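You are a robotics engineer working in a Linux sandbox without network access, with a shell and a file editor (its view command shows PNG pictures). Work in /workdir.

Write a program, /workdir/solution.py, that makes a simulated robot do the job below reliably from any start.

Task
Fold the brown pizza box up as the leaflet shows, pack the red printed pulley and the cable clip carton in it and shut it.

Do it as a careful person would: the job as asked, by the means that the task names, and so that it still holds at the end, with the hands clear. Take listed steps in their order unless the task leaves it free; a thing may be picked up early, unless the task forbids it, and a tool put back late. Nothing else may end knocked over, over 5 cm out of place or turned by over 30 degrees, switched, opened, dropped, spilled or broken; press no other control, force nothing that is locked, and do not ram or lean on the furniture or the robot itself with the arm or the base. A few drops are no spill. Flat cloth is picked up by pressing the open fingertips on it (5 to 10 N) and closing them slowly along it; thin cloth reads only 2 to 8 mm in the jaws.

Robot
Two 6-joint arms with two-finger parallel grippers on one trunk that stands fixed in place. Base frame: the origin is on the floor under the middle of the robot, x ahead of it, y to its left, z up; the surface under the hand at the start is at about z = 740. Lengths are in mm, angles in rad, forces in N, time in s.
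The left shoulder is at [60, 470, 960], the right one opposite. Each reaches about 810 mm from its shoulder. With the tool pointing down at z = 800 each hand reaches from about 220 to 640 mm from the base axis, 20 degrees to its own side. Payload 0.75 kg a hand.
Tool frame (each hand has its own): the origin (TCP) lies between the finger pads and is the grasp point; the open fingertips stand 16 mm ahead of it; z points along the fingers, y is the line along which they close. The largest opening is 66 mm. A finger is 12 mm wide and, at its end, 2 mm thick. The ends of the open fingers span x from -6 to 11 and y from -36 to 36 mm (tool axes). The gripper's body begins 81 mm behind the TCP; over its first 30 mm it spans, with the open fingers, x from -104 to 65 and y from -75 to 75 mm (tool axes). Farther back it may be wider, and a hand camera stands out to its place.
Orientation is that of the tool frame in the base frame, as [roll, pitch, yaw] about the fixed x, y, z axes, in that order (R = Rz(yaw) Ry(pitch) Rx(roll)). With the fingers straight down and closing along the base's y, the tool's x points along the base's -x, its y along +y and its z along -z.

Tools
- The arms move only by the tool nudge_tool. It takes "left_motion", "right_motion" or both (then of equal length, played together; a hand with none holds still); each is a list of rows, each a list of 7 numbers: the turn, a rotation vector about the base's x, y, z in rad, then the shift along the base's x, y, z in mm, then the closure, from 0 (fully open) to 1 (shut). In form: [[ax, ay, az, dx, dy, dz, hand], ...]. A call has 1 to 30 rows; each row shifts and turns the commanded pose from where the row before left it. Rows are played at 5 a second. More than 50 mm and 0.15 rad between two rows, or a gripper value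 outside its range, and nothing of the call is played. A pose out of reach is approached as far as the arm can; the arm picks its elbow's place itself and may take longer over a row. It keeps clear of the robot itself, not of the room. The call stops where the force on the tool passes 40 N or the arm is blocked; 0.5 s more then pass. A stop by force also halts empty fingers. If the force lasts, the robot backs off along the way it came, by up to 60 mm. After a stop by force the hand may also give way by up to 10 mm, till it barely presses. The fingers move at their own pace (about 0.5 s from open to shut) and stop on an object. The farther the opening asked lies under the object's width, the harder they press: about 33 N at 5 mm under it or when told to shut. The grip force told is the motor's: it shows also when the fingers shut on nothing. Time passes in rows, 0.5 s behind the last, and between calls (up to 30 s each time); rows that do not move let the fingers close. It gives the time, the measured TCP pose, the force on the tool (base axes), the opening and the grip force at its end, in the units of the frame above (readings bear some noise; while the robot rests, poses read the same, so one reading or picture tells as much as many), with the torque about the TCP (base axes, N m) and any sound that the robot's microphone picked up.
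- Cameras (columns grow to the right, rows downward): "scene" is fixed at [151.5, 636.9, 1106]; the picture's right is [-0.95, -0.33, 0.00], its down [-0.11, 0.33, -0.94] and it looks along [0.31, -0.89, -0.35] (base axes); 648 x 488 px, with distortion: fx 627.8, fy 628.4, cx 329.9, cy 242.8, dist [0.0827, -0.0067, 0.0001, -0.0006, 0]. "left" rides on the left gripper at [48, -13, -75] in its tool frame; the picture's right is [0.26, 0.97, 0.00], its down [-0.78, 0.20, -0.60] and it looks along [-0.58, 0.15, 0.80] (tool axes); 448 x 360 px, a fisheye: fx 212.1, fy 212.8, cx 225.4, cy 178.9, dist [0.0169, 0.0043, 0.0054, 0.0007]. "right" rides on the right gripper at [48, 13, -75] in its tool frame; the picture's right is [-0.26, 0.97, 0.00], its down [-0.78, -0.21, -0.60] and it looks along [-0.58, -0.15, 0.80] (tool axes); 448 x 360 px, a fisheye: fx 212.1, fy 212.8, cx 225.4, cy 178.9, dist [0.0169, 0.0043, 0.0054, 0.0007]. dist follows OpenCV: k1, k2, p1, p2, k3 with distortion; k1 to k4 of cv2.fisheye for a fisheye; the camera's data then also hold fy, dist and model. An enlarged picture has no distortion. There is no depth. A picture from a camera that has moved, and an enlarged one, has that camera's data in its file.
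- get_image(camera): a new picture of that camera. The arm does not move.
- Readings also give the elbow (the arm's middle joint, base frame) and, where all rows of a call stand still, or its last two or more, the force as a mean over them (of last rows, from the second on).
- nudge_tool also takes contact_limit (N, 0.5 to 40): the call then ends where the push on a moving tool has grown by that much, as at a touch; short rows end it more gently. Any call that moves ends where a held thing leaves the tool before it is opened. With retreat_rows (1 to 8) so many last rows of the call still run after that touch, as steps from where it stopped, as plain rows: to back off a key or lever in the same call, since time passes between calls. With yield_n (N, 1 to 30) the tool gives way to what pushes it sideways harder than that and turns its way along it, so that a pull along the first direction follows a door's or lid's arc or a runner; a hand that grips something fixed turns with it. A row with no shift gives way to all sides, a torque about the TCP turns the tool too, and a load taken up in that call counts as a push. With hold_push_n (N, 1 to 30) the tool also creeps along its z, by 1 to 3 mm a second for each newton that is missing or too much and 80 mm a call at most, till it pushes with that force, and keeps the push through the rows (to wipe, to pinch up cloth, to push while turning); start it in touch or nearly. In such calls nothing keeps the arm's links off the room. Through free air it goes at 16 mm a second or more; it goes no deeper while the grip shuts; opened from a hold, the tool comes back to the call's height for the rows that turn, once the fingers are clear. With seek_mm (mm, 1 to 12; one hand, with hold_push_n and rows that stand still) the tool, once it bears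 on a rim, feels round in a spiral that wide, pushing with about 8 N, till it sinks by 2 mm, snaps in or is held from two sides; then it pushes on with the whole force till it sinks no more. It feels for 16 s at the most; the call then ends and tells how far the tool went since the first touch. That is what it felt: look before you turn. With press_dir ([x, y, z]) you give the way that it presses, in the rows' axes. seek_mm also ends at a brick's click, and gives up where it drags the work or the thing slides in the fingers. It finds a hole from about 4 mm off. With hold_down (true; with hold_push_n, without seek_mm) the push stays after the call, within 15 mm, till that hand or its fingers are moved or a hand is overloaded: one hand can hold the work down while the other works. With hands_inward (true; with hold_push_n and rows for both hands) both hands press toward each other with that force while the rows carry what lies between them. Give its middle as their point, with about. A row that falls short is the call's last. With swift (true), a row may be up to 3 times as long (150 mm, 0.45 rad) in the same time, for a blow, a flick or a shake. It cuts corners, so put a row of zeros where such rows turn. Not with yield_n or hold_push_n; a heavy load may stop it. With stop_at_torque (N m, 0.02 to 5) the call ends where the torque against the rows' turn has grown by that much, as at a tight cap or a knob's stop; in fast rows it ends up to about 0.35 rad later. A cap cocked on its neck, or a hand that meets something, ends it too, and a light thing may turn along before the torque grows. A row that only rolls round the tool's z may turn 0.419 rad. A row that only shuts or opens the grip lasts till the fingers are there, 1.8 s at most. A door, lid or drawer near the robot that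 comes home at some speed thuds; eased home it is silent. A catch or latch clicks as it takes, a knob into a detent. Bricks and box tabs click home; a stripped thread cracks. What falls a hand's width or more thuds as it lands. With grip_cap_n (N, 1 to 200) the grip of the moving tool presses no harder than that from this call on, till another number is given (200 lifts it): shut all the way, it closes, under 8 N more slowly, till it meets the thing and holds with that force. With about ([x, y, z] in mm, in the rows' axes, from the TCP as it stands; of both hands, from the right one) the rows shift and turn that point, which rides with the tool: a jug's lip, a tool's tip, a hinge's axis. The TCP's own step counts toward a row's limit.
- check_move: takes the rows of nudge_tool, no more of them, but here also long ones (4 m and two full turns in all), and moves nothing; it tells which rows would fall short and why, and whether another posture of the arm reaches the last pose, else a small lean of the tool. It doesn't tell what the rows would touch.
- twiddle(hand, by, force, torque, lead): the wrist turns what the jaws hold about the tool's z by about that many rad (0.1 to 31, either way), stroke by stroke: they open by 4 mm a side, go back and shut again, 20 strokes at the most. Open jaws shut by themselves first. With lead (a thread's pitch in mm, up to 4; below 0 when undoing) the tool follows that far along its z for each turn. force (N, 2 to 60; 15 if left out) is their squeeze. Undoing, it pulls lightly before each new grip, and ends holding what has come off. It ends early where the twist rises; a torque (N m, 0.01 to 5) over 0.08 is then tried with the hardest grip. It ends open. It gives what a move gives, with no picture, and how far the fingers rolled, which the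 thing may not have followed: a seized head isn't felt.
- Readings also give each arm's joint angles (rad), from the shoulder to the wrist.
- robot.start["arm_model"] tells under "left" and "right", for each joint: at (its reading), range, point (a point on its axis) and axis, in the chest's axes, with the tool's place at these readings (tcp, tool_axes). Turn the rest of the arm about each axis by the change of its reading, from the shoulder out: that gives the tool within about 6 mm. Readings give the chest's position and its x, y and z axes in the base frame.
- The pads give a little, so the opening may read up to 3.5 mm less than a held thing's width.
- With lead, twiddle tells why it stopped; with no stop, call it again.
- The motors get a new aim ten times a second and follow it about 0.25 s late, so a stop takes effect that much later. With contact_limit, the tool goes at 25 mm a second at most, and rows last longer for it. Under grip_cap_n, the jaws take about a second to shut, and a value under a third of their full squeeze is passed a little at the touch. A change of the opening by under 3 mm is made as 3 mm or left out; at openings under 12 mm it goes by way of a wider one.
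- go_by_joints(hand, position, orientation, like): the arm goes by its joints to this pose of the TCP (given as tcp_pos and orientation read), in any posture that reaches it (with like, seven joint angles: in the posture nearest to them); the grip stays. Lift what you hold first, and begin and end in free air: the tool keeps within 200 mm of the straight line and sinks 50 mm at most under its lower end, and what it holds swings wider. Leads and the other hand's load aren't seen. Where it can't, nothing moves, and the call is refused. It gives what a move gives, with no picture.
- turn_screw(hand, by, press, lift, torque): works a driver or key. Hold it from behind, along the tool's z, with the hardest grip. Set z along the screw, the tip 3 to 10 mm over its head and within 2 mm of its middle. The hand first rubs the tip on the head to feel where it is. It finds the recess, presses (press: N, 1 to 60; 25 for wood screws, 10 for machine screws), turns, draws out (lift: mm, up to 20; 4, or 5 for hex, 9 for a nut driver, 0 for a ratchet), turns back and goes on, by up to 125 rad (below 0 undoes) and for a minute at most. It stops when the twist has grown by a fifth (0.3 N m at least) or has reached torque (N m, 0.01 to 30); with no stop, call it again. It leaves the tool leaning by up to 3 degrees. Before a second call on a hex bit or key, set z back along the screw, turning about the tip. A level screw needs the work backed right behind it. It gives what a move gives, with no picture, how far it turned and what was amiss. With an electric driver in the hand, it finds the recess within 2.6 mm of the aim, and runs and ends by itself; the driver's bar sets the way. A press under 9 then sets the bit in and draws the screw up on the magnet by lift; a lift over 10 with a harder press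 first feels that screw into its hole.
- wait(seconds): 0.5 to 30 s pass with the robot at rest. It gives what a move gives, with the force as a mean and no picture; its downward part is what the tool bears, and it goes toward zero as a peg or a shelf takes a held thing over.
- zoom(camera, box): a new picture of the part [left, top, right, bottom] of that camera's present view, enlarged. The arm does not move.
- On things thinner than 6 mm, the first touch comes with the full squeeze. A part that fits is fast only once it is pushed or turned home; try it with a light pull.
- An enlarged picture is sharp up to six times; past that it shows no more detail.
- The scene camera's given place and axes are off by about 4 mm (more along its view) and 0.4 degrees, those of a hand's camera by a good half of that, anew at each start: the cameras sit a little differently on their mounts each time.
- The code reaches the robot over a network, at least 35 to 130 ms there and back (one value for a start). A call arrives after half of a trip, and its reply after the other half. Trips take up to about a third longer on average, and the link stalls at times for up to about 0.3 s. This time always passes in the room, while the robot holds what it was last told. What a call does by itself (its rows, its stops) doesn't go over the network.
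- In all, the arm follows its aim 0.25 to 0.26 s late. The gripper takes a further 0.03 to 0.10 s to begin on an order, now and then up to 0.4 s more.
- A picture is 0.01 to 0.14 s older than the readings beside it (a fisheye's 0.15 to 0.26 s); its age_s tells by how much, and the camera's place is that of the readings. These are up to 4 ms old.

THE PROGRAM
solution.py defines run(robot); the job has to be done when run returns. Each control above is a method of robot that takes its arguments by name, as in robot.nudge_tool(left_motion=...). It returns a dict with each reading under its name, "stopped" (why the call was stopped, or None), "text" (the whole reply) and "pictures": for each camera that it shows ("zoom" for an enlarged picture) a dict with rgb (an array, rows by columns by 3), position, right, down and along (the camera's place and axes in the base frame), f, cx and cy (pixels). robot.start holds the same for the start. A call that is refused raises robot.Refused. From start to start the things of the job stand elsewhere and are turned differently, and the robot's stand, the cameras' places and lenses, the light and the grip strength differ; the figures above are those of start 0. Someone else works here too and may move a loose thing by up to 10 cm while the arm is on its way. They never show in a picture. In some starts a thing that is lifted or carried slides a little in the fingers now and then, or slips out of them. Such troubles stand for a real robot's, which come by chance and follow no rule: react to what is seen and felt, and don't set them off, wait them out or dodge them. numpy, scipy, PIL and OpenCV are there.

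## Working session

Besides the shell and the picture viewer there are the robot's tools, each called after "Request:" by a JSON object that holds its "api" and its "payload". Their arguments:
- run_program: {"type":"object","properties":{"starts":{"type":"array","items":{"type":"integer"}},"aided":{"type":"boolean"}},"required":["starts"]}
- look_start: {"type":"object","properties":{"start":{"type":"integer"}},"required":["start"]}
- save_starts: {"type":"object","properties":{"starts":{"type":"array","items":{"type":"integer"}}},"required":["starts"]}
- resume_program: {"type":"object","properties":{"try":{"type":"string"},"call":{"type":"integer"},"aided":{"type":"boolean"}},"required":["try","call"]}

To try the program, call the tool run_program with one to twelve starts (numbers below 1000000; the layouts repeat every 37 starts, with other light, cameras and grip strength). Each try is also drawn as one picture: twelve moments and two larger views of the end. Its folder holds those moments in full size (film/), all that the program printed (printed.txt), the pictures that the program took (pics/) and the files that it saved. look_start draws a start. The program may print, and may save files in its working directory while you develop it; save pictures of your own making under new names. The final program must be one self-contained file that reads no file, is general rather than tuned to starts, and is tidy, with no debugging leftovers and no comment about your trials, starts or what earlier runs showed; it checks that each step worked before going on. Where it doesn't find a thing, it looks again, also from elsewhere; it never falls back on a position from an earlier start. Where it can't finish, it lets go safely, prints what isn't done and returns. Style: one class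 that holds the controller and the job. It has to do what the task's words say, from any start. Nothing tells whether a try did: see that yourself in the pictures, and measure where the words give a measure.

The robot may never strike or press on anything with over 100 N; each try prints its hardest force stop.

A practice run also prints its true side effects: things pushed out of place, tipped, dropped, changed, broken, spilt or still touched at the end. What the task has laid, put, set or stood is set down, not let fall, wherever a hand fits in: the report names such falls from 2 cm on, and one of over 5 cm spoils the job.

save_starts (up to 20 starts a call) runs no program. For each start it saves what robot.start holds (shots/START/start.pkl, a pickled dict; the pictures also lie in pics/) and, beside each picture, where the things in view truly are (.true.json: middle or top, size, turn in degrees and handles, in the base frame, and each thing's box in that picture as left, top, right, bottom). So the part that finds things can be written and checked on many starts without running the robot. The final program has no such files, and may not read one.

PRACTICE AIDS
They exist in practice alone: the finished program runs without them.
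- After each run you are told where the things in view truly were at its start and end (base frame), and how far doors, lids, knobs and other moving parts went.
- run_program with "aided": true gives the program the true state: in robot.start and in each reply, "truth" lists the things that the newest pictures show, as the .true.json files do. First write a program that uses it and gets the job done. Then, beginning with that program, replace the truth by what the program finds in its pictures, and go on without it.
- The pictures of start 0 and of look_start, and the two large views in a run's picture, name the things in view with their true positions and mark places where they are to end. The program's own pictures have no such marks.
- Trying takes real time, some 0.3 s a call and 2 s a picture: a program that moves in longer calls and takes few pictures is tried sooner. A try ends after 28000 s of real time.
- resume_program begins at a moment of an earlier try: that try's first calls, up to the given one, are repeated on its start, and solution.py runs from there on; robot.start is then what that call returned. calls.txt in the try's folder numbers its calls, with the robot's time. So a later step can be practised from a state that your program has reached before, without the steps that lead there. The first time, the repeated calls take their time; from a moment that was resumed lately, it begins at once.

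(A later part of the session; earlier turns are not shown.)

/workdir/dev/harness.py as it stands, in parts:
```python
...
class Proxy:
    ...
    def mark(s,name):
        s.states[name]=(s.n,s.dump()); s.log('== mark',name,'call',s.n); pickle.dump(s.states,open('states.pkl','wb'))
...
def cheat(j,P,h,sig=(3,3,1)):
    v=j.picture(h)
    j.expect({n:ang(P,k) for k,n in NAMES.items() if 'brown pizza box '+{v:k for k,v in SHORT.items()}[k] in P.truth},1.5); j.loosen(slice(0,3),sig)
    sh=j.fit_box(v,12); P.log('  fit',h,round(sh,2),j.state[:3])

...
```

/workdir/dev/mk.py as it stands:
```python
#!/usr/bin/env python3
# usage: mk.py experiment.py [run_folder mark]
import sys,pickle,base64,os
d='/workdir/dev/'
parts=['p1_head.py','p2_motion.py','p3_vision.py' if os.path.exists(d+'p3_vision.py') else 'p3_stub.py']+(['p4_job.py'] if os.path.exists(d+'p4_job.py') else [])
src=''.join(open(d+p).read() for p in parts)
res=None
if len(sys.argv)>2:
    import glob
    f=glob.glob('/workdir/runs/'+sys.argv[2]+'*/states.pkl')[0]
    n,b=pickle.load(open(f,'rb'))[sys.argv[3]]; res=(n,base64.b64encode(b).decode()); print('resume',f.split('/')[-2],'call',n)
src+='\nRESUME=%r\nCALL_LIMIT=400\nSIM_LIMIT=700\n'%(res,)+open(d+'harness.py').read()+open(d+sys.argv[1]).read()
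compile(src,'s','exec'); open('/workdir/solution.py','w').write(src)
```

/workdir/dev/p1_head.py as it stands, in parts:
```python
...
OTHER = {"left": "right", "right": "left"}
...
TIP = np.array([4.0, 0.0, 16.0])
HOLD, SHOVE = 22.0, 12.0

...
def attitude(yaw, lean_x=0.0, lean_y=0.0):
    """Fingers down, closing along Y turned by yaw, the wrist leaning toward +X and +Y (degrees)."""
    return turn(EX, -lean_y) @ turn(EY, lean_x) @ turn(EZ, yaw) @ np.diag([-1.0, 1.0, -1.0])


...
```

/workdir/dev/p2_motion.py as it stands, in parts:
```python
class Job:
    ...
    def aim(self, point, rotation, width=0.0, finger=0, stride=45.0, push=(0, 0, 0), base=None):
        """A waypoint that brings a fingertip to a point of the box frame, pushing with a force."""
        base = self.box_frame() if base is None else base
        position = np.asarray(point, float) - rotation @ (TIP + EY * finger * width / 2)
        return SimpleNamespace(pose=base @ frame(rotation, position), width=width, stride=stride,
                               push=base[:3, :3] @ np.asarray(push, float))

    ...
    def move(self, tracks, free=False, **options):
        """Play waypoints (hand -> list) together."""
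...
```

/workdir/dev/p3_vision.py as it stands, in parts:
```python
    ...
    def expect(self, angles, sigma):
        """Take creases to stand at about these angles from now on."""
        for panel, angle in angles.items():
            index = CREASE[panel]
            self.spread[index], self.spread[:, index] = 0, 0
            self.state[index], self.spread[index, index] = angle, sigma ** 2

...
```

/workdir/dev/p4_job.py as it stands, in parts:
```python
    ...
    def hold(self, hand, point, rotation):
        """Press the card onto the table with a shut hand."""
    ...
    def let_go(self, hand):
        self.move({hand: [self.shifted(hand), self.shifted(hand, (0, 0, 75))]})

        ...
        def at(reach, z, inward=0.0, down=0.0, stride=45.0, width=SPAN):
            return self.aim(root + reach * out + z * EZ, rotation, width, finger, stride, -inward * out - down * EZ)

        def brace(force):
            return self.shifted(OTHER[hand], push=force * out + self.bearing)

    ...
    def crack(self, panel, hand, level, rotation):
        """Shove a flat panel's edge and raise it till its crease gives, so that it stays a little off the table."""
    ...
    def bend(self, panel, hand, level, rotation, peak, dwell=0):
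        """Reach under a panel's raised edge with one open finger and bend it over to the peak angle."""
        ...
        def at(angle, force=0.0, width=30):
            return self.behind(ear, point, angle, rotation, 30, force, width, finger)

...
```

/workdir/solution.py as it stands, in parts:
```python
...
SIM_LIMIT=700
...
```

```bash
cd /workdir/dev; cat p4_job.py; for f in e11 e18 e19 e20 e21 e22; do echo "#### $f"; cat $f.py; done
```

```text
    # ------------------------------------------------------------------ folding

    def hold(self, hand, point, rotation):
        """Press the card onto the table with a shut hand."""
        self.move({hand: [self.aim((*point, z), rotation) for z in (75, 14)]}, free=True)
        self.touch_down(hand, CARD, 16)
        self.bearing = -16 * EZ
        for force in (HOLD + 6, HOLD):
            self.bearing = self.bearing + self.box_frame()[:3, :3].T @ self.force(hand) - force * EZ
            self.move({hand: [self.shifted(hand, push=self.bearing)] * 4})

    def let_go(self, hand):
        self.move({hand: [self.shifted(hand), self.shifted(hand, (0, 0, 75))]})

    def leaning(self, hand, places, yaw=-90, least=10):
        """An attitude in the base frame that leans toward the shoulder as far as it takes to reach these places."""
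        ways = self.arms[hand].points[0][:2] - np.array(places)[:, :2]
        way = ways[np.linalg.norm(ways, axis=1).argmax()]
        lean = max(least, np.degrees(np.arcsin(np.clip((np.linalg.norm(way) - 550) / 216, 0, 0.62))))
        way = unit(way) if lean > least else unit(way * (0, 1))
        return turn(np.cross(EZ, (*way, 0)), lean) @ attitude(yaw)

    def drag(self, target, spots):
        """Slide the box to x, y and yaw under both hands, which bear on these spots of it."""
        world, start = frame(position=TABLE * EZ), self.state[:3].copy()
        distance = np.linalg.norm((target - start) * (1, 1, 3))
        stages = [self.box_frame(place) for place in np.linspace(start, target, int(distance / 12) + 2)]
        paths = {hand: np.array([carry(stage, (*spot, 0)) - TABLE * EZ for stage in stages]) for hand, spot in spots.items()}
        rotations = {hand: self.leaning(hand, path, least=15) for hand, path in paths.items()}
        self.move({hand: [self.aim(path[0] + z * EZ, rotations[hand], base=world) for z in (90, 16)]
                   for hand, path in paths.items()}, free=True)
        tracks = {}
        for hand, path in paths.items():
            self.touch_down(hand, CARD, 7)
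            offset = self.arms[hand].goal[:3, 3] - self.aim(path[0], rotations[hand], base=world).pose[:3, 3]
            pull = 2.5 * (path[-1] - path[0]) / max(np.linalg.norm(path[-1] - path[0]), 10)
            tracks[hand] = [self.aim(point + offset, rotations[hand], push=pull - 7 * EZ, base=world) for point in path[1:]]
            tracks[hand] += [self.aim(path[-1] + offset + z * EZ, rotations[hand], push=-down * EZ, base=world)
                             for z, down in ((0, 5), (0, 5), (6, 0), (40, 0))]
        self.move(tracks)
        self.state[:3] = target
        self.loosen(slice(0, 3), [8, 8, 3])

    def hook(self, panel, hand, level, rotation):
        """The geometry of catching a panel's free edge with one open finger."""
        _, crease, axis, outline = PANELS[panel]
        out = np.cross(EZ, axis)
        root = np.array([*crease, 0]) * np.abs(out) + level * np.abs(axis)
        finger = np.sign(rotation[:, 1] @ out)

        def at(reach, z, inward=0.0, down=0.0, stride=45.0, width=SPAN):
            return self.aim(root + reach * out + z * EZ, rotation, width, finger, stride, -inward * out - down * EZ)

        def brace(force):
            return self.shifted(OTHER[hand], push=force * out + self.bearing)

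        return at, brace, (np.array(outline) @ out[:2]).max() - root @ out, finger

    def crack(self, panel, hand, level, rotation):
        """Shove a flat panel's edge and raise it till its crease gives, so that it stays a little off the table."""
        at, brace, length, finger = self.hook(panel, hand, level, rotation)
        self.move({hand: [at(length + 8, 75), at(length + 8, 14)]}, free=True)
        self.loosen(slice(0, 3), [2, 2, 0.7])
        self.fit_box(self.picture(hand))
        self.move({hand: [at(length + 5, 8)]}, free=True)
        ground = self.touch_down(hand, 0, 9, finger)
        shares = (0.2, 0.4, 0.7, 1)
        self.move({hand: [at(length, ground, SHOVE * share, 9) for share in shares],
                   OTHER[hand]: [brace(0.7 * SHOVE * (share - 0.2)) for share in shares]})
        start, goal, height = self.tip(hand, finger), 0.0, 0.0
        for _ in range(8):
            goal += np.clip(0.6 * (0.56 * length - height), 2.5, 13)
            self.move({hand: [at(np.sqrt(length ** 2 - height ** 2) - 2, ground + goal, SHOVE, 0, 2.5)]})
            height = self.tip(hand, finger)[2] - start[2]
            if height > 0.52 * length:
                break
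        peak = np.arcsin(min(height / length, 0.9))
        easing = ((0.1, 0.9), (0.18, 0.7), (0.26, 0.5), (0.34, 0.3), (0.42, 0.1))
        self.move({hand: [at(length * np.cos(peak - back), ground + length * np.sin(peak - back), share * SHOVE)
                          for back, share in easing] + [at(length + 7, ground + length * np.sin(peak - 0.42))],
                   OTHER[hand]: [brace(0.56 * SHOVE * share) for _, share in easing] + [brace(0)]})
        self.expect({panel: np.degrees(peak) - 25}, 4)

    def bend(self, panel, hand, level, rotation, peak, dwell=0):
        """Reach under a panel's raised edge with one open finger and bend it over to the peak angle."""
        at, brace, length, finger = self.hook(panel, hand, level, rotation)
        first = np.radians(self.angle(panel))
        edge, ground = length * np.cos(first), max(length * np.sin(first) - 10, 0)
        self.move({hand: [at(edge + 7, max(ground, 8))]}, free=True)
        ground = self.touch_down(hand, 0, 4, finger) if ground < 4 else ground
        reserve = length * np.sin(first) - ground
        self.move({hand: [at(edge, ground, force, 2) for force in (3, 6)]})
        angles = np.linspace(first, np.radians(70), 14)
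        forces = np.interp(angles - first, np.radians([0, 15, 35, 55]), [8, 13, 11, 6])
        self.move({hand: [at(length * np.cos(a) - 1, length * np.sin(a) - reserve, force) for a, force in zip(angles, forces)],
                   OTHER[hand]: [brace(0.5 * force) for force in forces]})
        radius = length - 10
        angles = np.radians(np.linspace(75, peak, 8))
        self.move({hand: [at(radius * np.cos(a) + 1.3 * np.sin(a), 1.3 + radius * np.sin(a) - 1.3 * np.cos(a),
                             5 * np.sin(a), -5 * np.cos(a), width=30) for a in angles],
                   OTHER[hand]: [brace(0)]})
        self.dwell(dwell)
        self.move({hand: [at(0, length, width=30), at(10, length + 30, width=30)]})
        self.expect({panel: 0.6 * peak - 8}, 8)

    def behind(self, panel, point, angle, rotation, depth, force=0.0, width=0.0, finger=0, **others):
        """A waypoint at which a finger (0: both, shut), reaching this deep behind a panel, holds it at an angle."""
        pose = self.folded(**{panel: angle}, **others)[panel]
        normal = pose[:3, 2]
        corners = [(x, side * y, -back) for back in (0, depth) for x in (-5 - 0.385 * back, 5 + 0.21 * back)
                   for y in (0.083 * back, 1.2 + 0.46 * back) for side in ([finger] if finger else (-1, 1))]
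        standoff = (corners @ rotation.T @ normal).max()
        return self.aim(carry(pose, (*point, -standoff)), rotation, width, finger, push=force * normal)

    def sweep_ear(self, ear, hand, rotation, peak):
        """Push a standing ear inward about its crease, low down so that its wall stays upright."""
        point = np.sign(PANELS[ear][3][0]) * (93, 128)
        finger = np.sign(rotation[0, 1] * point[0])

        def at(angle, force=0.0, width=30):
            return self.behind(ear, point, angle, rotation, 30, force, width, finger)

        start = at(self.angle(ear) - 26, width=48)
        self.move({hand: [raised(start, 60), raised(start, 12)]}, free=True)
        self.move({hand: [at(angle, 1) for angle in np.linspace(self.angle(ear) - 10, peak, 14)]})
        self.dwell(4)
        self.move({hand: [at(peak - 30), at(peak - 60), raised(at(peak - 65), 60)]})
        self.expect({ear: 0.56 * peak}, 8)

    def dwell(self, seconds):
        """Keep a fold held, so that the card sets."""
        for start in range(0, seconds, 30):
            self.reading = self.robot.wait(seconds=min(30, seconds - start))

    def grip_wall(self, hand, level, rotation):
        """Take the near wall between the fingers from above."""
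        self.move({hand: [self.aim((-88, level, z), rotation, SPAN) for z in (85, 50)]}, free=True)
        self.move({hand: [self.aim((-88, level, 22), rotation, SPAN)]}, free=True)
        self.move({hand: [self.aim((x, level, 22), rotation, width) for x, width in ((-86, 40), (-83, 20), (-81.5, 0), (-81.5, 0))]})

    def on_inner(self, x, angles, rotation, width, side, force, reach=178, stride=45.0):
        """A waypoint at which one fingertip bears on the back of the inner wall."""
        pose = self.folded(front=angles[0], rim=angles[1], inner=angles[2])["inner"]
        return self.aim(carry(pose, (x, reach, 0)), rotation, width, side * np.sign(rotation[1, 1]), stride, force * pose[:3, 2])

    def raise_front(self, place):
        grip, lean, x = attitude(-90, 0, -25), attitude(0, 0, 33), -44
        finger = np.sign(lean[1, 1])
        self.move({"right": [self.aim((-81.5, 0, 50), grip, stride=8),
                             self.aim((-81.5, 0, 50), grip, stride=12, base=self.box_frame(place))]})
        self.state[:3] = place
        self.move({"right": [self.aim((-81.5, 0, 50), grip)],
                   "left": [self.aim((x, 205, z), lean, 44, finger) for z in (90, 16)]}, free=True)
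        self.move({"left": [self.aim((x, 202, 8), lean, 44, finger)]}, free=True)
        ground = self.touch_down("left", 0, 3, finger)
        self.move({"left": [self.aim((x, 180, ground + 1), lean, 44, finger, 5)]})
        self.move({"right": [self.aim((-81.5, 0, 22), grip, stride=5)] + [self.aim((-81.5, 0, 22), grip, push=-15 * EZ)] * 2})
        track = []
        for front in range(10, 91, 3):
            give = np.interp(front, [0, 20, 45], [0, 20, 12])
            pose = self.folded(front=front, rim=0.6 * give, inner=0.45 * give)["inner"]
            slope = np.radians(max(52, front + 1.05 * give))
            tip = carry(pose, (x, 192, 0)) - np.interp(front, [10, 40], [18, 14]) * np.array([0, np.cos(slope), np.sin(slope)])
            push = np.interp(front, [10, 20, 60], [2.5, 4.5, 3]) * (turn(EX, front + 10) @ EZ)
            track.append(self.aim(tip + ground * EZ, lean, 44, finger, push=push))
        self.move({"left": track})

    def slide_box(self, place):
        """Take the box by its front wall and slide it to x, y and yaw."""
        grip = attitude(0, 0, 0)
        self.move({"left": [self.aim((0, 83, z), grip, 40) for z in (100, 62)]}, free=True)
        self.move({"left": [self.aim((0, 83, 24), grip, 40)] + [self.aim((0, 83, 24), grip)] * 2})
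        there = self.box_frame(place)
        self.move({"left": [self.aim((0, 83, 27), grip), self.aim((0, 83, 27), grip, stride=20, base=there),
                            self.aim((0, 83, 23), grip, base=there)]})
        self.state[:3] = place
        self.loosen(slice(0, 3), [5, 5, 3])
        self.move({"left": [self.aim((0, 83, 23), grip, 30)] * 2 + [self.aim((0, 83, 75), grip, 30)]})
#### e11
CALL_LIMIT=150; SIM_LIMIT=260
def experiment(j,P):
    opening(j,P)
    align(j,P,(388,55,-5))
    P.mark('aligned')
    B=attitude(-90,0,-37)
    for name,sg,R in (('far wall',1,attitude(-82,8,28)),('near wall',-1,attitude(-98,-8,15))):
        j.hold('right',(-15*sg,46),B)
        j.crack(name,'left',52,R)
        cheat(j,P,'left')
        j.bend(name,'left',52,R,138)
        if sg>0: j.let_go('right')
    j.move({'left':[j.aim((0,70,130),attitude(-90,0,15),66)]},free=True)
    cheat(j,P,'left')
    P.mark('walls')
    for ear in ('near front ear','far front ear'):
        j.sweep_ear(ear,'left',attitude(-90,0,22),145)
    j.let_go('right')
    j.move({'left':[j.aim((0,70,130),attitude(-90,0,15),66)],'right':[j.aim((0,-120,110),attitude(-90,0,-25),66)]},free=True)
    cheat(j,P,'left')
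    P.mark('ears')
    j.hold('left',(0,10),attitude(-90,0,30))
    cheat(j,P,'right')
    for ear in ('near back ear','far back ear'):
        j.sweep_ear(ear,'right',attitude(-90,0,-25),145)
    j.let_go('left')
    j.move({'left':[j.aim((0,130,130),attitude(0,0,15),66)],'right':[j.aim((0,-40,110),attitude(-90,0,-30),66)]},free=True)
    cheat(j,P,'left'); cheat(j,P,'right')
    P.mark('ears4')
#### e18
CALL_LIMIT=200; SIM_LIMIT=460
def experiment(j,P):
    B=attitude(-90,0,-37)
    for name,sg,R,dw in (('far wall',1,attitude(-85,5,30),60),('near wall',-1,attitude(-95,-5,15),15)):
        j.hold('right',(-15*sg,46),B)
        j.crack(name,'left',52,R)
        cheat(j,P,'left')
        j.bend(name,'left',52,R,140 if sg>0 else 134,dw)
        if sg>0: j.let_go('right')
    j.move({'left':[j.aim((0,70,130),attitude(-90,0,15),66)]},free=True)
    cheat(j,P,'left')
    P.mark('walls')
    for ear in ('near front ear','far front ear'):
        j.sweep_ear(ear,'left',attitude(-90,0,22),145)
    j.let_go('right')
    j.move({'left':[j.aim((0,70,130),attitude(-90,0,15),66)],'right':[j.aim((0,-120,110),attitude(-90,0,-25),66)]},free=True)
    cheat(j,P,'left')
    P.mark('ears')
    j.hold('left',(0,10),attitude(-90,0,30))
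    cheat(j,P,'right')
    for ear in ('near back ear','far back ear'):
        j.sweep_ear(ear,'right',attitude(-90,0,-25),145)
    j.let_go('left')
    j.move({'left':[j.aim((0,130,130),attitude(0,0,15),66)],'right':[j.aim((0,-40,110),attitude(-90,0,-30),66)]},free=True)
    cheat(j,P,'left'); cheat(j,P,'right')
    P.mark('ears4')
#### e19
CALL_LIMIT=200; SIM_LIMIT=460
def experiment(j,P):
    j.let_go('right')
    j.move({'right':[j.aim((0,-120,110),attitude(-90,0,-25),66)]},free=True)
    j.hold('left',(0,10),attitude(-90,0,30))
    cheat(j,P,'right')
    for ear in ('near back ear','far back ear'):
        j.sweep_ear(ear,'right',attitude(-90,0,-25),135)
    j.let_go('left')
    j.move({'left':[j.aim((0,130,130),attitude(-90,0,20),66)],'right':[j.aim((-40,-20,110),attitude(-90,0,-25),66)]},free=True)
    cheat(j,P,'right')
    G=attitude(-90,0,-25)
    j.grip_wall('right',0,G)
    j.move({'right':[j.aim((-81.5,0,22),G,push=-15*EZ)]*2})
    j.expect({'near wall':90},2)
    cheat(j,P,'left')
    for ear in ('near front ear','far front ear'):
        j.sweep_ear(ear,'left',attitude(-90,0,27),135)
    j.move({'left':[j.aim((0,130,130),attitude(0,0,25),66)]},free=True)
    cheat(j,P,'left')
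    P.mark('ears4')
#### e20
CALL_LIMIT=200; SIM_LIMIT=460
def experiment(j,P):
    hand='left'
    j.raise_front((395,0,-9))
    cheat(j,P,'left')
    P.mark('front')
    R=attitude(0,0,33)
    for wt,iw,f in ((25,10,7),(40,10,6),(55,8,5),(70,8,4),(85,8,3)):
        j.move({hand:[j.on_inner(-44,(90,wt,iw),R,24,1,f,stride=4)]})
    j.dwell(3)
    P.mark('rim')
    j.move({hand:[j.on_inner(-44,a,R,24,1,0) for a in ((90,70,0),(80,50,0),(60,40,0),(45,35,0))]+[j.aim((-44,150,110),R,24,1)]})
    j.move({hand:[j.aim((0,150,110),attitude(0,0,20),60,-1)]},free=True)
    cheat(j,P,'left')
    P.mark('rimrest')
    fw,wt=j.angle('front'),j.angle('rim')
    j.move({hand:[j.on_inner(0,(fw-8,wt-5,0),attitude(0,0,20),60,-1,0,176)]},free=True)
    for s in (0.3,0.6,0.8,1):
        j.move({hand:[j.on_inner(0,(fw+(90-fw)*s,wt+(88-wt)*s,5*s),attitude(0,0,20-17*s),60,-1,4*s,176,stride=6)]})
    P.mark('flat')
    R=attitude(0,0,0)
    for iw,f in ((15,7),(25,8),(40,6),(55,5),(70,5),(82,5)):
        y=carry(j.folded(front=90,rim=92,inner=iw)['inner'],(0,176,0))[1]
        j.move({hand:[j.on_inner(0,(90,92,iw),R,min(60,91-y),-1,f,176,stride=4)]})
    j.move({hand:[j.aim((0,83.2,18),R,0)]*3})
    P.mark('pinched')
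#### e21
CALL_LIMIT=200; SIM_LIMIT=460
def experiment(j,P):
    hand='left'; R=attitude(0,0,0)
    j.move({hand:[j.aim((0,83.2,18),R,0)]*3},grip_cap_n=8)
    j.move({hand:[j.aim((0,83.2,12),R,0,stride=2,push=(0,0,-6))]})
    j.move({hand:[j.aim((0,83.2,9),R,0,stride=2,push=(0,0,-10))]})
    j.dwell(6)
    P.mark('pressed')
    j.move({hand:[j.aim((0,83.2,12),R,14)]*2},grip_cap_n=200)
    j.move({hand:[j.aim((0,83.2,12),R,30)]*2})
    j.move({hand:[j.aim((0,83.2,70),R,30)]})
    j.picture('left')
#### e22
CALL_LIMIT=200; SIM_LIMIT=460
def experiment(j,P):
    j.expect({'front':90,'rim':85,'inner':95,'near wall':89,'far wall':89,'near front ear':90,'far front ear':90},2)
    G=attitude(-90,0,-25)
    j.move({'right':[j.aim((-81.5,0,22),G),j.aim((-81.5,0,22),G,30),j.aim((-81.5,0,22),G,30),j.aim((-81.5,0,90),G,30),j.aim((0,-150,130),G,66)]})
    j.move({'left':[j.aim((0,83,62),attitude(-90,0,0))]},free=True)
    j.touch_down('left',52,14); j.dwell(5); j.let_go('left')
    j.slide_box((380,150,0))
    j.move({'left':[j.aim((0,40,140),attitude(-90,0,25),66)],'right':[j.aim((0,-260,130),attitude(-90,0,-20),66)]},free=True)
    cheat(j,P,'left'); cheat(j,P,'right')
    P.mark('moved')
    B=attitude(-90,0,30)
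    for name,sg,R in (('far wing',1,attitude(-95,5,-28)),('near wing',-1,attitude(-85,-5,-22))):
        j.hold('left',(-15*sg,-215),B)
        j.crack(name,'right',-222,R)
        cheat(j,P,'right')
        j.bend(name,'right',-222,R,165,8)
        if sg>0: j.let_go('left')
    P.mark('wings')
    R=attitude(-5,-20,-5)
    j.move({'right':[j.aim((0,-320,110),attitude(-45,-10,-15),66)]},free=True)
    j.crack('flap','right',15,R)
    cheat(j,P,'right')
    j.bend('flap','right',15,R,112)
    j.let_go('left')
    cheat(j,P,'right')
    P.mark('flap')
```

```bash
cd /workdir/dev; python3 - <<'E'
s=open('p4_job.py').read()
old=s[s.index("        start, goal, height = self.tip(hand, finger), 0.0, 0.0"):s.index("    def bend(")]
new='''        start, goal, height = self.tip(hand, finger), 0.0, 0.0
        for step in range(7):
            goal += np.clip(0.6 * (0.39 * length - height), 2.5, 8) if step else 0.36 * length
            self.move({hand: [at(np.sqrt(length ** 2 - height ** 2) - 2, ground + goal, SHOVE, 0, 2.5)]})
            tip = self.tip(hand, finger)
            height = tip[2] - start[2]
            if height > 0.33 * length or np.linalg.norm((tip - start)[:2]) > 12:
                break
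        peak = np.arcsin(np.clip(height / length, 0, 0.9))
        easing = ((0.2, 0.9), (0.4, 0.7), (0.6, 0.5), (0.8, 0.3), (0.9, 0.1))
        self.move({hand: [at(length * np.cos(peak * (1 - back)), ground + length * np.sin(peak * (1 - back)), share * SHOVE)
                          for back, share in easing] + [at(length + 7, ground + 4)],
                   OTHER[hand]: [brace(0.56 * SHOVE * share) for _, share in easing] + [brace(0)]})
        self.expect({panel: 4}, 3)

'''
s=s.replace(old,new); open('p4_job.py','w').write(s)
s=open('p1_head.py').read().replace("HOLD, SHOVE = 22.0, 12.0","HOLD, SHOVE = 23.0, 15.0"); open('p1_head.py','w').write(s)
E
cat > e23.py <<'E'
CALL_LIMIT=200; SIM_LIMIT=460
def experiment(j,P):
    B=attitude(-90,0,30)
    for name,sg,R in (('far wing',1,attitude(-95,5,-28)),('near wing',-1,attitude(-85,-5,-22))):
        j.hold('left',(-15*sg,-205),B)
        j.crack(name,'right',-243,R)
        cheat(j,P,'right')
        j.bend(name,'right',-243,R,165,8)
        if sg>0: j.let_go('left')
        P.mark(name)
    P.mark('wings')
    R=attitude(-5,-20,-5)
    j.move({'right':[j.aim((0,-320,110),attitude(-45,-10,-15),66)]},free=True)
    j.crack('flap','right',15,R)
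    cheat(j,P,'right')
    j.bend('flap','right',15,R,112)
    j.let_go('left')
    cheat(j,P,'right')
    P.mark('flap')
E
./mk.py e23.py 043 moved; ls /workdir/runs | tail -3; cat ../lk ../lj
```

```text
resume 043_start10 call 160
041_start10
042_start10
043_start10
#!/bin/bash
# key lines of all logs of a run: lk run [pattern]
for f in /workdir/runs/${1}*; do echo ${f##*/}; sed 's/\. / /g; s/  */ /g; s/\[ /[/g; s/ \]/]/g; s/\.0\([],]\)/\1/g' $f/log.txt | grep -E "${2:-pic|!!|mark|Error|Trouble}" | cut -c1-${W:-170}; done; date +%T
#!/bin/bash
# log of a run without the tray's creases: lj run [pattern]
W=400 /workdir/lk $1 "${2:-.}" | sed -E 's/ (nS|fS|nFE|fFE|nBE|fBE|FW|WT|IW)=[-0-9.]+//g; s/box\[([0-9]* -?[0-9]*) 74[12]\]/b[\1]/' | cut -c1-${WW:-200}
```

Request:
{"api": "resume_program", "payload": {"try": "043_start10", "call": 160, "aided": true}}

```text
start 10: the program ran to its end; ended at 428 s after 69 calls; force stops 0; side effects: none; picture: runs/044_start10/film.png
truly, at the start (base frame, mm): brown pizza box middle [323.0, -103.0, 741.0], turned 148.0 degrees; red printed pulley middle [548.0, 37.0, 748.0], turned 163.0 degrees; brown pizza box inside top [322.0, -105.0, 743.0], turned 148.0 degrees; cable clip carton middle [538.0, -215.0, 748.0], turned -80.0 degrees; brown pizza box right front ear middle [292.0, 48.0, 741.0], turned to -0.0 degrees (shut 90.0, open 0.0); brown pizza box inner wall middle [411.0, 38.0, 741.0], turned to -0.0 degrees (shut 90.0, open 0.0); brown pizza box wall top middle [396.0, 15.0, 741.0], turned to -0.0 degrees (shut 90.0, open 0.0); brown pizza box front wall middle [381.0, -9.0, 741.0], turned to -0.0 degrees (shut 90.0, open 0.0); brown pizza box left back ear middle [354.0, -253.0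, 741.0], turned to 0.0 degrees (shut 90.0, open 0.0); brown pizza box left side middle [413.0, -159.0, 741.0], turned to -0.0 degrees (shut 90.0, open 0.0); brown pizza box back wall middle [264.0, -198.0, 741.0], turned to -0.0 degrees (shut 90.0, open 0.0); brown pizza box right side middle [233.0, -47.0, 741.0], turned to 0.0 degrees (shut 90.0, open 0.0); brown pizza box left front ear middle [472.0, -64.0, 741.0], turned to -0.0 degrees (shut 90.0, open 0.0); brown pizza box left lid wing middle [288.0, -341.0, 741.0], turned to 0.0 degrees (shut 90.0, open 0.0); brown pizza box lid middle [208.0, -288.0, 741.0], turned to -0.0 degrees (shut 90.0, open 0.0); red scrap tray middle [455.0, 295.0, 754.0], turned -90.0 degrees
truly, at the end (base frame, mm): brown pizza box middle [366.0, 146.0, 741.0], turned -177.0 degrees; red printed pulley middle [548.0, 37.0, 748.0], turned 163.0 degrees; brown pizza box inside top [366.0, 144.0, 743.0], turned -177.0 degrees; cable clip carton middle [538.0, -215.0, 748.0], turned -80.0 degrees; brown pizza box lid flap middle [384.0, -164.0, 757.0], turned to 52.2 degrees (shut 90.0, open 0.0); brown pizza box left lid wing middle [452.0, -70.0, 760.0], turned to 102.4 degrees (shut 90.0, open 0.0); brown pizza box lid middle [379.0, -71.0, 741.0], turned to -0.0 degrees (shut 90.0, open 0.0); brown pizza box right lid wing middle [306.0, -78.0, 760.0], turned to 102.6 degrees (shut 90.0, open 0.0); brown pizza box back wall middle [373.0, 35.0, 741.0], turned to 0.0 degrees (shut 90.0, open 0.0); brown pizza box left back ear middle [426.0, 61.0, 767.0], turned to 78.9 degrees (shut 90.0, open 0.0); brown pizza box right back ear middle [317.0, 54.0, 766.0], turned to 77.6 degrees (shut 90.0, open 0.0); brown pizza box left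 side middle [448.0, 151.0, 766.0], turned to 88.8 degrees (shut 90.0, open 0.0); brown pizza box right side middle [285.0, 141.0, 766.0], turned to 89.0 degrees (shut 90.0, open 0.0); brown pizza box wall top middle [362.0, 230.0, 791.0], turned to 83.1 degrees (shut 90.0, open 0.0); brown pizza box inner wall middle [362.0, 226.0, 767.0], turned to 96.0 degrees (shut 90.0, open 0.0); brown pizza box front wall middle [361.0, 233.0, 766.0], turned to 89.4 degrees (shut 90.0, open 0.0)
truly, parts that move: brown pizza box right front ear turns from 90 (shut) to 0 (open) degrees: -0 at the start, -0 to 90 on the way, 89.6 at the end; brown pizza box inner wall turns from 90 (shut) to 0 (open) degrees: -0 at the start, -0 to 97 on the way, 96 at the end; brown pizza box wall top turns from 90 (shut) to 0 (open) degrees: -0 at the start, -0 to 83.7 on the way, 83.1 at the end; brown pizza box front wall turns from 90 (shut) to 0 (open) degrees: -0 at the start, -0 to 90.5 on the way, 89.4 at the end; brown pizza box left back ear turns from 90 (shut) to 0 (open) degrees: 0 at the start, 0 to 79.1 on the way, 78.9 at the end; brown pizza box left side turns from 90 (shut) to 0 (open) degrees: -0 at the start, -0 to 88.9 on the way, 88.8 at the end; brown pizza box back wall turns from 90 (shut) to 0 (open) degrees: -0 at the start, -0.2 to 0.1 on the way, 0 at the end; brown pizza box right side turns from 90 (shut) to 0 (open) degrees: 0 at the start, 0 to 89.2 on the way, 89 at the end
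```

```bash
cd /workdir; ./lj 044
```

```text
044_start10
#161 324s L tip[-22.2 -204.8 9.4] lag[-7 0.1 -4.6] F[-1.7 2 2.1] w0 b[372 152] -1
#162 325s L tip[-18.3 -209.4 8.2] lag[-3.3 -4.2 3.1] F[-5.4 6.7 10.8] w0 b[374 149] -1
#163 327s L tip[-18 -209.8 8.1] lag[0.3 -0.4 -0.1] F[-1.3 0.9 13.8] w0 b[374 149] -1
#164 328s L tip[-17.9 -209.7 8] lag[0.3 -0.3 -0.2] F[-1.9 -0.3 24.8] w0 b[374 149] -1
#165 330s L tip[-17.9 -209.6 8] lag[0.3 -0.2 -0.2] F[4 -2.3 24.6] w0 b[374 149] -1
#166 331s R tip[95.4 -246.1 19.1] lag[1.9 -4.3 1.2] F[-0.4 -0.3 0] w66 b[374 149] -1
#167 pic right b[374 149] -1
#168 332s R tip[89.6 -242.9 11.4] lag[-0.7 -1.1 -0.5] F[-2.4 -0.7 1.1] w66 b[374 149] -1
#169 333s R tip[91 -242.7 8.4] lag[0.7 -0.9 2.3] F[-11.8 -10.2 14.4] w64 b[374 149] -1
#170 335s R tip[91.3 -242.8 8.2] lag[0.3 -0 -0.1] F[-12.8 -11.5 18.3] w64 b[374 149] -1
#171 336s L tip[-20.6 -207.2 7.9] lag[0.2 -0.4 -0.3] F[-8.6 0.1 24.5] w0 R tip[84.7 -242.6 8.6] lag[-0.5 -0.8 0.3] F[8.8 -5.1 8.6] w66 b[374 149] -1
#172 338s R tip[83.1 -243 15.8] lag[-0 -1 -7.] F[18.6 0.7 -5.1] w66 b[374 148] -1 fW=10.2
#173 339s R tip[81.8 -243 21.8] lag[-0.8 -1.1 -6.6] F[17.6 0.3 -4.4] w66 b[374 148] -1 fW=18.5
#174 340s R tip[80.2 -242.8 26.1] lag[-1 -0.9 -4.7] F[17.6 -1 -3.3] w66 b[374 148] -1 fW=25.1
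#175 342s L tip[-21.3 -207.3 7.9] lag[-0.6 -0.6 -0.3] F[-0 3.4 27.6] w0 R tip[94 -241.4 11.9] lag[1.8 0.4 -0.4] F[-5 -3.5 1.6] w66 b[374 148] -1 fW=5.3
#176 pic right b[374 148] -1 fW=5.3
 fit right 0.98 [380.5 145.7 -0.5]
#177 343s R tip[93.2 -241.4 7.7] lag[1.1 0.4 -4.2] F[6.8 3.2 -3.2] w66 b[374 148] -1 fW=5.3
#178 344s R tip[93.7 -240.9 7.8] lag[1.5 0.9 1.7] F[-5 -3.9 6.9] w66 b[374 148] -1 fW=5.3
#179 346s R tip[94 -240.7 7.7] lag[0.3 0.3 -0.1] F[-6.2 -4.6 6] w65 b[374 148] -1 fW=5.3
#180 347s R tip[84.2 -241.4 8.2] lag[-0.8 0.4 0.2] F[10 2 0.2] w66 b[374 148] -1 fW=5.2
#181 350s L tip[-20.9 -205.6 7.9] lag[-0.6 -0.6 -0.3] F[-2.7 1.4 26.7] w0 R tip[59 -241.4 43.1] lag[1.5 0.5 0.9] F[10 1.1 -1.9] w66 b[374 148] -1 fW=69.7
#182 352s L tip[-20.9 -205.6 7.9] lag[-0.6 -0.6 -0.3] F[0.2 2.3 26.2] w0 R tip[31.8 -237.9 14.5] lag[-1.4 4.5 2.2] F[3.4 2.6 5.2] w30 b[374 148] -1 fW=169.0
#183 361s L tip[-21.2 -205.6 7.9] lag[-0.9 -0.6 -0.3] F[0.4 2.2 27.3] w0 R tip[30.9 -238.6 12.7] lag[-2.3 3.9 0.4] F[3 1.2 7.1] w30 b[374 148] -1 fW=172.0
#184 362s R tip[70.7 -241.6 69.7] lag[-1.7 0.8 -2.7] F[0.3 -0.2 -2.9] w30 b[374 148] -1 fW=103.3
#185 363s L tip[-17.4 -206.3 79.5] lag[3 -1.3 -3.7] F[-0.4 -0.2 -2.1] w0 b[375 148] -1 fW=102.5
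== mark far wing call 185
#186 365s L tip[17.3 -200.9 10.7] lag[2.4 4.1 -3.3] F[-2.4 3.3 2.6] w0 b[375 148] -1 fW=102.5
#187 366s L tip[19.8 -205.6 8.1] lag[4.6 -0.5 2.9] F[-2.4 3.1 7.1] w0 b[376 146] -1 fW=102.5
#188 366s L tip[20.1 -206.2 8] lag[5 -0.9 4.8] F[-2.1 5 9.6] w0 b[376 145] -1 fW=102.4
#189 368s L tip[20.2 -206.1 8] lag[0.1 0.1 0] F[1 -2.1 13.7] w0 b[376 145] -1 fW=102.4
#190 369s L tip[20.4 -206 7.8] lag[0.2 0.1 -0.2] F[0.5 0.3 31.1] w0 b[376 145] -1 fW=102.4
#191 371s L tip[20.3 -206 7.9] lag[0.1 0.2 -0.1] F[1 -3.2 19.8] w0 b[376 145] -1 fW=102.4
#192 372s R tip[-94 -237.5 22.9] lag[-0.8 4 5.3] F[0.4 1.6 2.3] w66 b[376 145] -1 fW=102.4
#193 pic right b[376 145] -1 fW=102.4
#194 374s R tip[-85.2 -237 15.2] lag[4.7 4.4 3.4] F[0.7 -0.2 2.9] w66 b[376 145] -1 fW=102.4
#195 374s R tip[-87.5 -240.1 7.3] lag[2.6 1.3 1.2] F[-0.6 -1.1 12.3] w66 b[376 145] -1 fW=102.4
#196 376s R tip[-87.1 -240.8 7] lag[0.3 -0.6 -0.2] F[-1.9 -3.3 14.6] w66 b[376 145] -1 fW=102.4
#197 377s L tip[17.8 -203.5 7.9] lag[0.2 0.1 -0.1] F[8 1.2 20.5] w0 R tip[-85.4 -240.5 7] lag[-0.3 0.9 -0.2] F[-14.3 1.9 14.6] w66 b[376 145] -1 fW=102.4
#198 379s R tip[-78.3 -249.3 16.3] lag[4.9 -7.6 -5.3] F[-11.8 1.5 -6.1] w66 b[368 143] 2 nW=13.6 fW=102.4
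#199 380s R tip[-76.1 -249.9 21.5] lag[5.9 -8.2 -4.2] F[-10.9 2.6 -7.2] w66 b[367 143] 3 nW=21.2 fW=102.4
#200 382s L tip[19.2 -204.2 8] lag[1.6 -0.6 0] F[2 -3.8 16.8] w0 R tip[-95.2 -244.4 7.5] lag[-2.9 -2.9 -3.6] F[2.4 4 -3.4] w66 b[367 143] 3 nW=3.7 fW=102.4
#201 pic right b[367 143] 3 nW=3.7 fW=102.4
 fit right 0.98 [374.6 141.9 2.6]
#202 383s R tip[-93.5 -244 9.7] lag[-1.4 -2.5 -2] F[2.3 2.9 -2.8] w66 b[367 143] 3 nW=3.7 fW=102.4
#203 384s R tip[-94.6 -243.6 7] lag[-2.3 -2.2 1.4] F[-5 -8.9 19.1] w66 b[367 143] 3 nW=3.7 fW=102.4
#204 385s R tip[-94.6 -243.9 6.8] lag[-0 -0.2 -0.1] F[-2.2 -4.4 11.8] w66 b[367 143] 3 nW=3.8 fW=102.4
#205 387s R tip[-85.8 -243.3 6.8] lag[-0.6 -1.9 -0.1] F[-10.2 -3.1 8.8] w66 b[367 143] 3 nW=3.8 fW=102.4
#206 390s L tip[17.9 -203.4 7.9] lag[2.6 0.1 -0.2] F[5.5 -3.9 17.4] w0 R tip[-60.9 -243.9 38.5] lag[-3.1 -2.5 -3.5] F[-9.2 -2.9 1.4] w66 b[364 142] 4 nW=60.0 fW=102.4
#207 392s L tip[18 -203.3 7.9] lag[2.7 0.2 -0.2] F[1.6 -3.7 17.8] w0 R tip[-40.2 -239.7 9.8] lag[-6.6 2.6 -2.3] F[-5.2 -2.6 8] w30 b[364 142] 4 nW=172.0 fW=102.4
#208 401s L tip[18.2 -203.1 7.9] lag[2.9 0.4 -0.2] F[0.8 -2.2 17.1] w0 R tip[-39.5 -239.4 9.7] lag[-6 2.9 -2.4] F[-8.1 -5.2 10.6] w31 b[364 143] 4 nW=172.0 fW=102.4
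#209 402s R tip[-77 -240.3 68.6] lag[-4.2 1.9 -3.7] F[3.4 3.8 -3.7] w30 b[364 143] 4 nW=102.8 fW=102.4
== mark near wing call 209
== mark wings call 209
#210 404s R tip[-5.7 -317 107.7] lag[-5.3 2.7 -2.4] F[0.2 0.3 -2.6] w66 b[364 143] 4 nW=102.6 fW=102.4
#211 406s R tip[14.4 -318.8 14.9] lag[-3.1 -4.5 -2.9] F[0.2 1.5 1.5] w66 b[364 143] 4 nW=102.6 fW=102.4
#212 pic right b[364 143] 4 nW=102.6 fW=102.4
#213 407s R tip[16.8 -313.5 9.9] lag[-0.9 -2.2 -2] F[-2.6 -2.2 1.7] w66 b[364 143] 4 nW=102.6 fW=102.4
#214 408s R tip[18.4 -313 6.9] lag[0.7 -1.7 1.3] F[-7.6 -6 13.8] w66 b[364 143] 4 nW=102.6 fW=102.4
#215 410s R tip[17.9 -313 6.7] lag[-0.4 0.1 -0.2] F[-7.1 -5.6 15.7] w66 b[364 143] 4 nW=102.6 fW=102.4
#216 411s L tip[15.4 -202.5 7.9] lag[3.2 0.8 -0.2] F[3.3 5.1 19.1] w0 R tip[16 -307.7 6.4] lag[-1.5 -1.1 -0.5] F[-1.8 -16.6 14.9] w66 b[364 143] 4 nW=102.6 fW=102.4
#217 413s R tip[15.1 -305.7 17.4] lag[-2.4 -1.1 -4] F[1.4 -15.1 -4.5] w66 b[364 143] 4 nW=102.6 fW=102.4 FL=16.3
#218 414s R tip[15.3 -304.4 21.6] lag[-2.2 -1.4 -2.6] F[-0.9 -16.6 -1.6] w66 b[364 143] 4 nW=102.6 fW=102.4 FL=22.6
#219 416s L tip[14.9 -202.7 8] lag[2.7 0.5 0] F[1 -2.7 18.9] w0 R tip[17.4 -313.2 9.8] lag[-0.2 0.2 -1.1] F[4 2.9 -3.4] w66 b[364 143] 4 nW=102.6 fW=102.4 FL=4.3
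#220 pic right b[364 143] 4 nW=102.6 fW=102.4 FL=4.3
 fit right 1.0 [376.7 141 3.6]
#221 417s R tip[18.1 -312.4 11.9] lag[0.4 0.8 0] F[-1.3 -1.5 -1.5] w66 b[364 143] 4 nW=102.6 fW=102.4 FL=4.3
#222 418s R tip[19.5 -313.6 7.1] lag[1.8 -0.3 1.5] F[-6.4 -4.8 14.8] w66 b[364 143] 4 nW=102.6 fW=102.4 FL=4.3
#223 419s R tip[19.6 -313.6 7] lag[0.1 0 -0.1] F[-5.5 -5.4 8.3] w66 b[364 143] 4 nW=102.6 fW=102.4 FL=4.3
#224 420s R tip[16.1 -305.4 7.2] lag[-1.5 0.9 0.1] F[-1.2 -6.7 2.9] w66 b[365 143] 4 nW=102.6 fW=102.4 FL=4.2
#225 424s L tip[13.9 -200.6 8.1] lag[4.2 2.1 0.1] F[-1.8 6.6 20] w0 R tip[15.7 -293.2 33.8] lag[-1.6 -13.9 -8.1] F[-6.5 -15.5 -3.4] w66 b[366 145] 3 nW=102.6 fW=102.4 FL=45.4
#226 426s L tip[14 -200.4 7.9] lag[4.3 2.3 -0.1] F[0.5 -1.6 19.9] w0 R tip[15.3 -274.9 30.5] lag[-0.8 -1.2 -1.1] F[-2.4 -7.8 1.2] w31 b[366 145] 4 nW=102.6 fW=102.4 FL=106.5
#227 427s R tip[4.6 -302 36.5] lag[-10.6 -7.1 -35.4] F[11.4 10 -18.8] w30 b[366 145] 3 nW=102.6 fW=102.4 FL=61.5
#228 428s L tip[16.1 -202.5 81.4] lag[6.5 0.1 -1.6] F[-0.3 -0.2 -2.8] w0 b[366 146] 3 nW=102.6 fW=102.4 FL=52.2
#229 pic right b[366 146] 3 nW=102.6 fW=102.4 FL=52.2
 fit right 1.0 [376.2 143.3 3.4]
== mark flap call 229
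08:28:10
```

View /workdir/runs/044_start10/film.png

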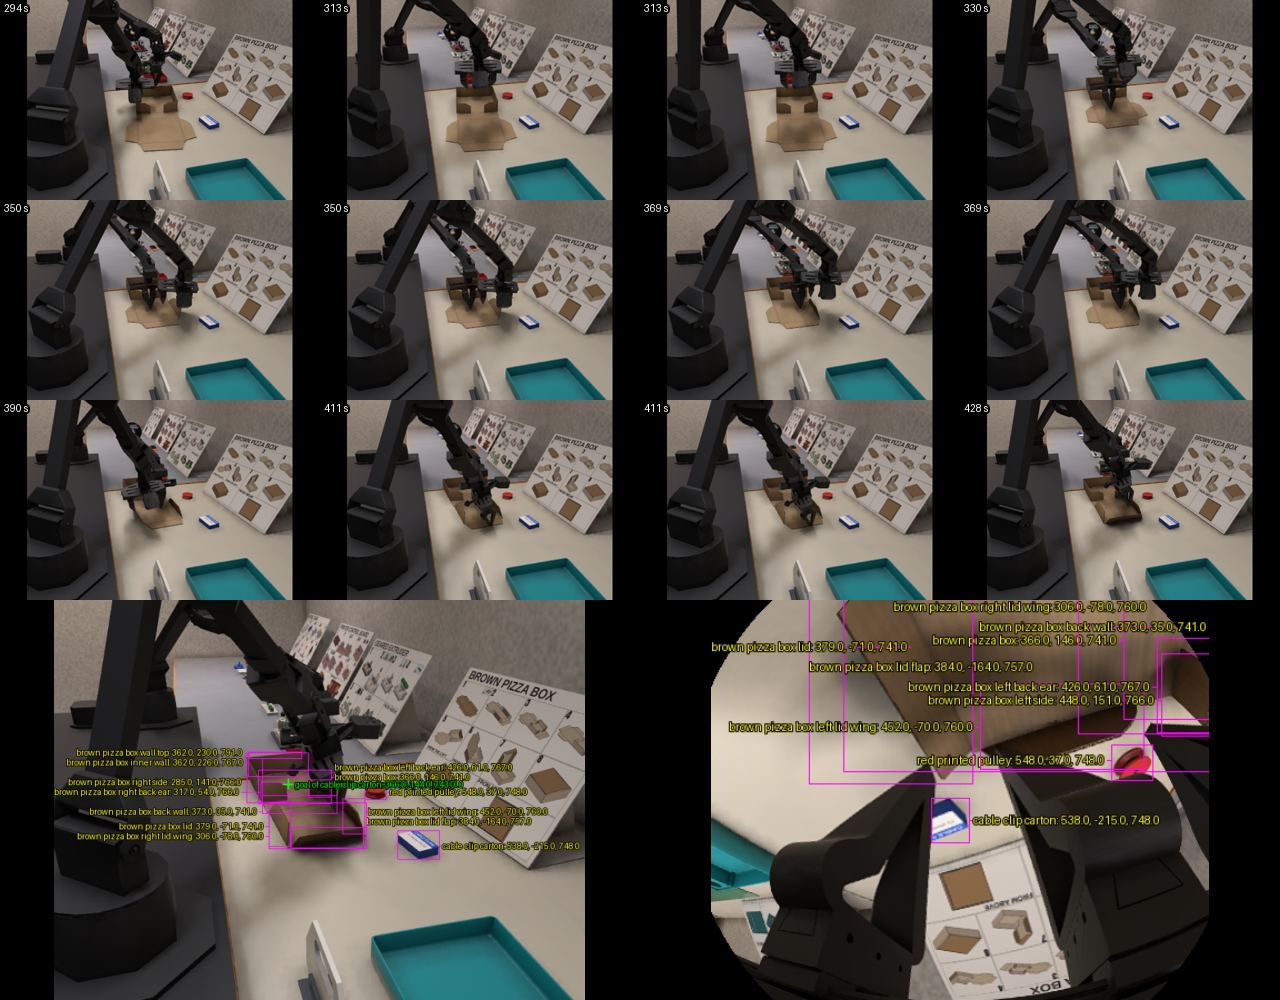

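```bash
cd /workdir/dev; cat col.py; cat t5.py; cat ld.py
```

```text
from ld import *
from scipy.spatial import cKDTree
def boxpts(lo,hi,s=6):
    g=np.stack(np.meshgrid(*[np.linspace(a,b,max(2,int((b-a)/s)+1)) for a,b in zip(lo,hi)],indexing='ij'),-1).reshape(-1,3)
    return g[((g==lo)|(g==hi)).any(1)]
def hand_parts(hand,w):
    f=[]
    for s in(-1,1):
        for b in np.arange(0,94,2.):
            x0=-1-.385*min(b,68); x1=9+.21*min(b,52)+(.6*(min(b,66)-52) if b>52 else 0); y0=w/2+.083*min(b,50); y1=w/2+1.2+.46*min(b,50)
            for x in np.linspace(x0,x1,5): f+=[(x,s*y0,16-b),(x,s*y1,16-b)]
            for x in (x0,x1): f+=[(x,s*(y0+y1)/2,16-b)]
    cy=-13 if hand=='left' else 13
    body=[(36*np.cos(a),36*np.sin(a),z) for a in np.arange(0,6.28,.2) for z in np.arange(-235,-100,6.)]
    return dict(finger=np.array(f),rail=boxpts((-32,-75,-102),(30,75,-77)),cam=boxpts((34,cy-14,-95),(65,cy+14,-66)),bracket=boxpts((-110,-25,-152),(-30,25,-103)),body=np.array(body))
def placed(j,hand,wp):
    q,J,miss=j.inverse(hand,wp.pose,wp.__dict__.get('q',seed(j,hand,wp.pose)))
    parts={k:carry(wp.pose,v) for k,v in hand_parts(hand,wp.width).items()}
    arm=j.arms[hand]; pose=np.eye(4); pts=[]
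    for axis,point,a in zip(arm.axes,arm.points,q-arm.home):
        pts.append(carry(pose,point)); R=spin(axis*a); pose=pose@frame(R,point-R@point)
    e,wr=pts[2],carry(wp.pose,(0,0,-200)); d=unit(wr-e); u=unit(np.cross(d,EZ)); v=np.cross(d,u)
    parts['forearm']=np.array([e+(wr-e)*t+38*(u*np.cos(a)+v*np.sin(a)) for t in np.linspace(0,1,40) for a in np.arange(0,6.28,.3)])
    return parts,q,miss
def seed(j,hand,pose):
    arm=j.arms[hand]; q=arm.home.copy(); start=j.forward(hand,q)[0]; way=twist_between(start,pose)
    for s in np.linspace(.1,1,10): q=j.inverse(hand,nudged(start,way*s),q)[0]
    return q
def gap(A,B):
    best=(1e9,)
    for ka,a in A.items():
        t=cKDTree(a)
        for kb,b in B.items():
            d=t.query(b)[0].min()
            if d<best[0]: best=(round(d),ka,kb)
    return best
def card(j,**ang):
    out={}
    for n,p in j.folded(**{k.replace('_',' '):v for k,v in ang.items()}).items():
        o=np.array(PANELS[n][3],np.float32); g=np.stack(np.meshgrid(np.arange(o[:,0].min(),o[:,0].max()+.1,3),np.arange(o[:,1].min(),o[:,1].max()+.1,3)),-1).reshape(-1,2)
        g=np.array([q for q in g if cv2.pointPolygonTest(o,(float(q[0]),float(q[1])),False)>=0]+list(np.concatenate([np.linspace(a,b,40) for a,b in zip(o,np.roll(o,-1,0))])))
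        out[n]=carry(j.box_frame()@p,np.c_[g,np.full(len(g),1.3)])
    return out
def fresh(x=395,y=40,th=0):
    class R: start=pickle.load(open('/workdir/shots/2/start.pkl','rb'))
    j=Job(R); j.state[:3]=x,y,th; return j
def report(j,L=None,R=None,tag='',**ang):
    P={};s=tag
    for h,wp in(('left',L),('right',R)):
        if wp is None: continue
        P[h],q,miss=placed(j,h,wp); lim=j.arms[h].limits
        reach=np.linalg.norm(carry(wp.pose,(0,0,-200))-(60,470*(1 if h=='left' else -1),960))
        low={k:v for k,v in P[h].items() if k!='finger'}
        s+=' | %s q%s%s reach %.0f minx %.0f z %.0f'%(h[0],q.round(1),' LIM' if ((q<lim[:,0])|(q>lim[:,1])).any() else '',reach,min(v[:,0].min() for v in low.values()),min(v[:,2].min() for v in low.values())-TABLE)+(' MISS%.0f'%miss if miss>1 else '')
        if ang: s+=' card%s'%(gap(low,card(j,**ang)),)
    if len(P)==2: s+=' | hands %s'%(gap(P['left'],P['right']),)
    print(s.replace("'",""))
from col import *
j=fresh(378,150,0)
tray=dict(front=90,rim=85,inner=95,near_wall=89,far_wall=89,near_front_ear=90,far_front_ear=90,near_back_ear=78,far_back_ear=78)
for tag,B,hy,ky in (('a',attitude(-90,0,30),-215,-222),('b',attitude(-90,0,30),-205,-245),('c',attitude(90,0,30),-205,-235),('d',attitude(90,0,35),-205,-235),('e',attitude(0,0,30),-205,-235),('f',attitude(-90,0,35),-225,-250)):
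  for sg,R in ((1,attitude(-95,5,-28)),(-1,attitude(-85,-5,-22))):
    f=np.sign(R[0,1]*sg)
    L=j.aim((-15*sg,hy,2.6),B)
    report(j,L,j.aim((sg*113-sg*28,ky+20*sg,22),R,66,f),tag+' shot',**tray)
    report(j,L,j.aim((sg*47,ky,10),R,30,f),tag+' over')
import pickle,zlib,glob,numpy as np
src=''.join(open('/workdir/dev/'+p).read() for p in ['p1_head.py','p2_motion.py','p3_vision.py']+(['p4_job.py'] if glob.glob('/workdir/dev/p4_job.py') else []))
exec(src)
np.set_printoptions(precision=2,suppress=True,linewidth=200)
def load(run,mark):
    n,b=pickle.load(open(glob.glob('/workdir/runs/'+run+'*/states.pkl')[0],'rb'))[mark]
    j=Job.__new__(Job); vars(j).update(pickle.loads(zlib.decompress(b))); return j
def pics(run):
    out=[]
    for p in pickle.load(open(glob.glob('/workdir/runs/'+run+'*/pics.pkl')[0],'rb')):
        j=Job.__new__(Job); vars(j).update(pickle.loads(zlib.decompress(p['state']))); p['job']=j; out.append(p)
    return out
```

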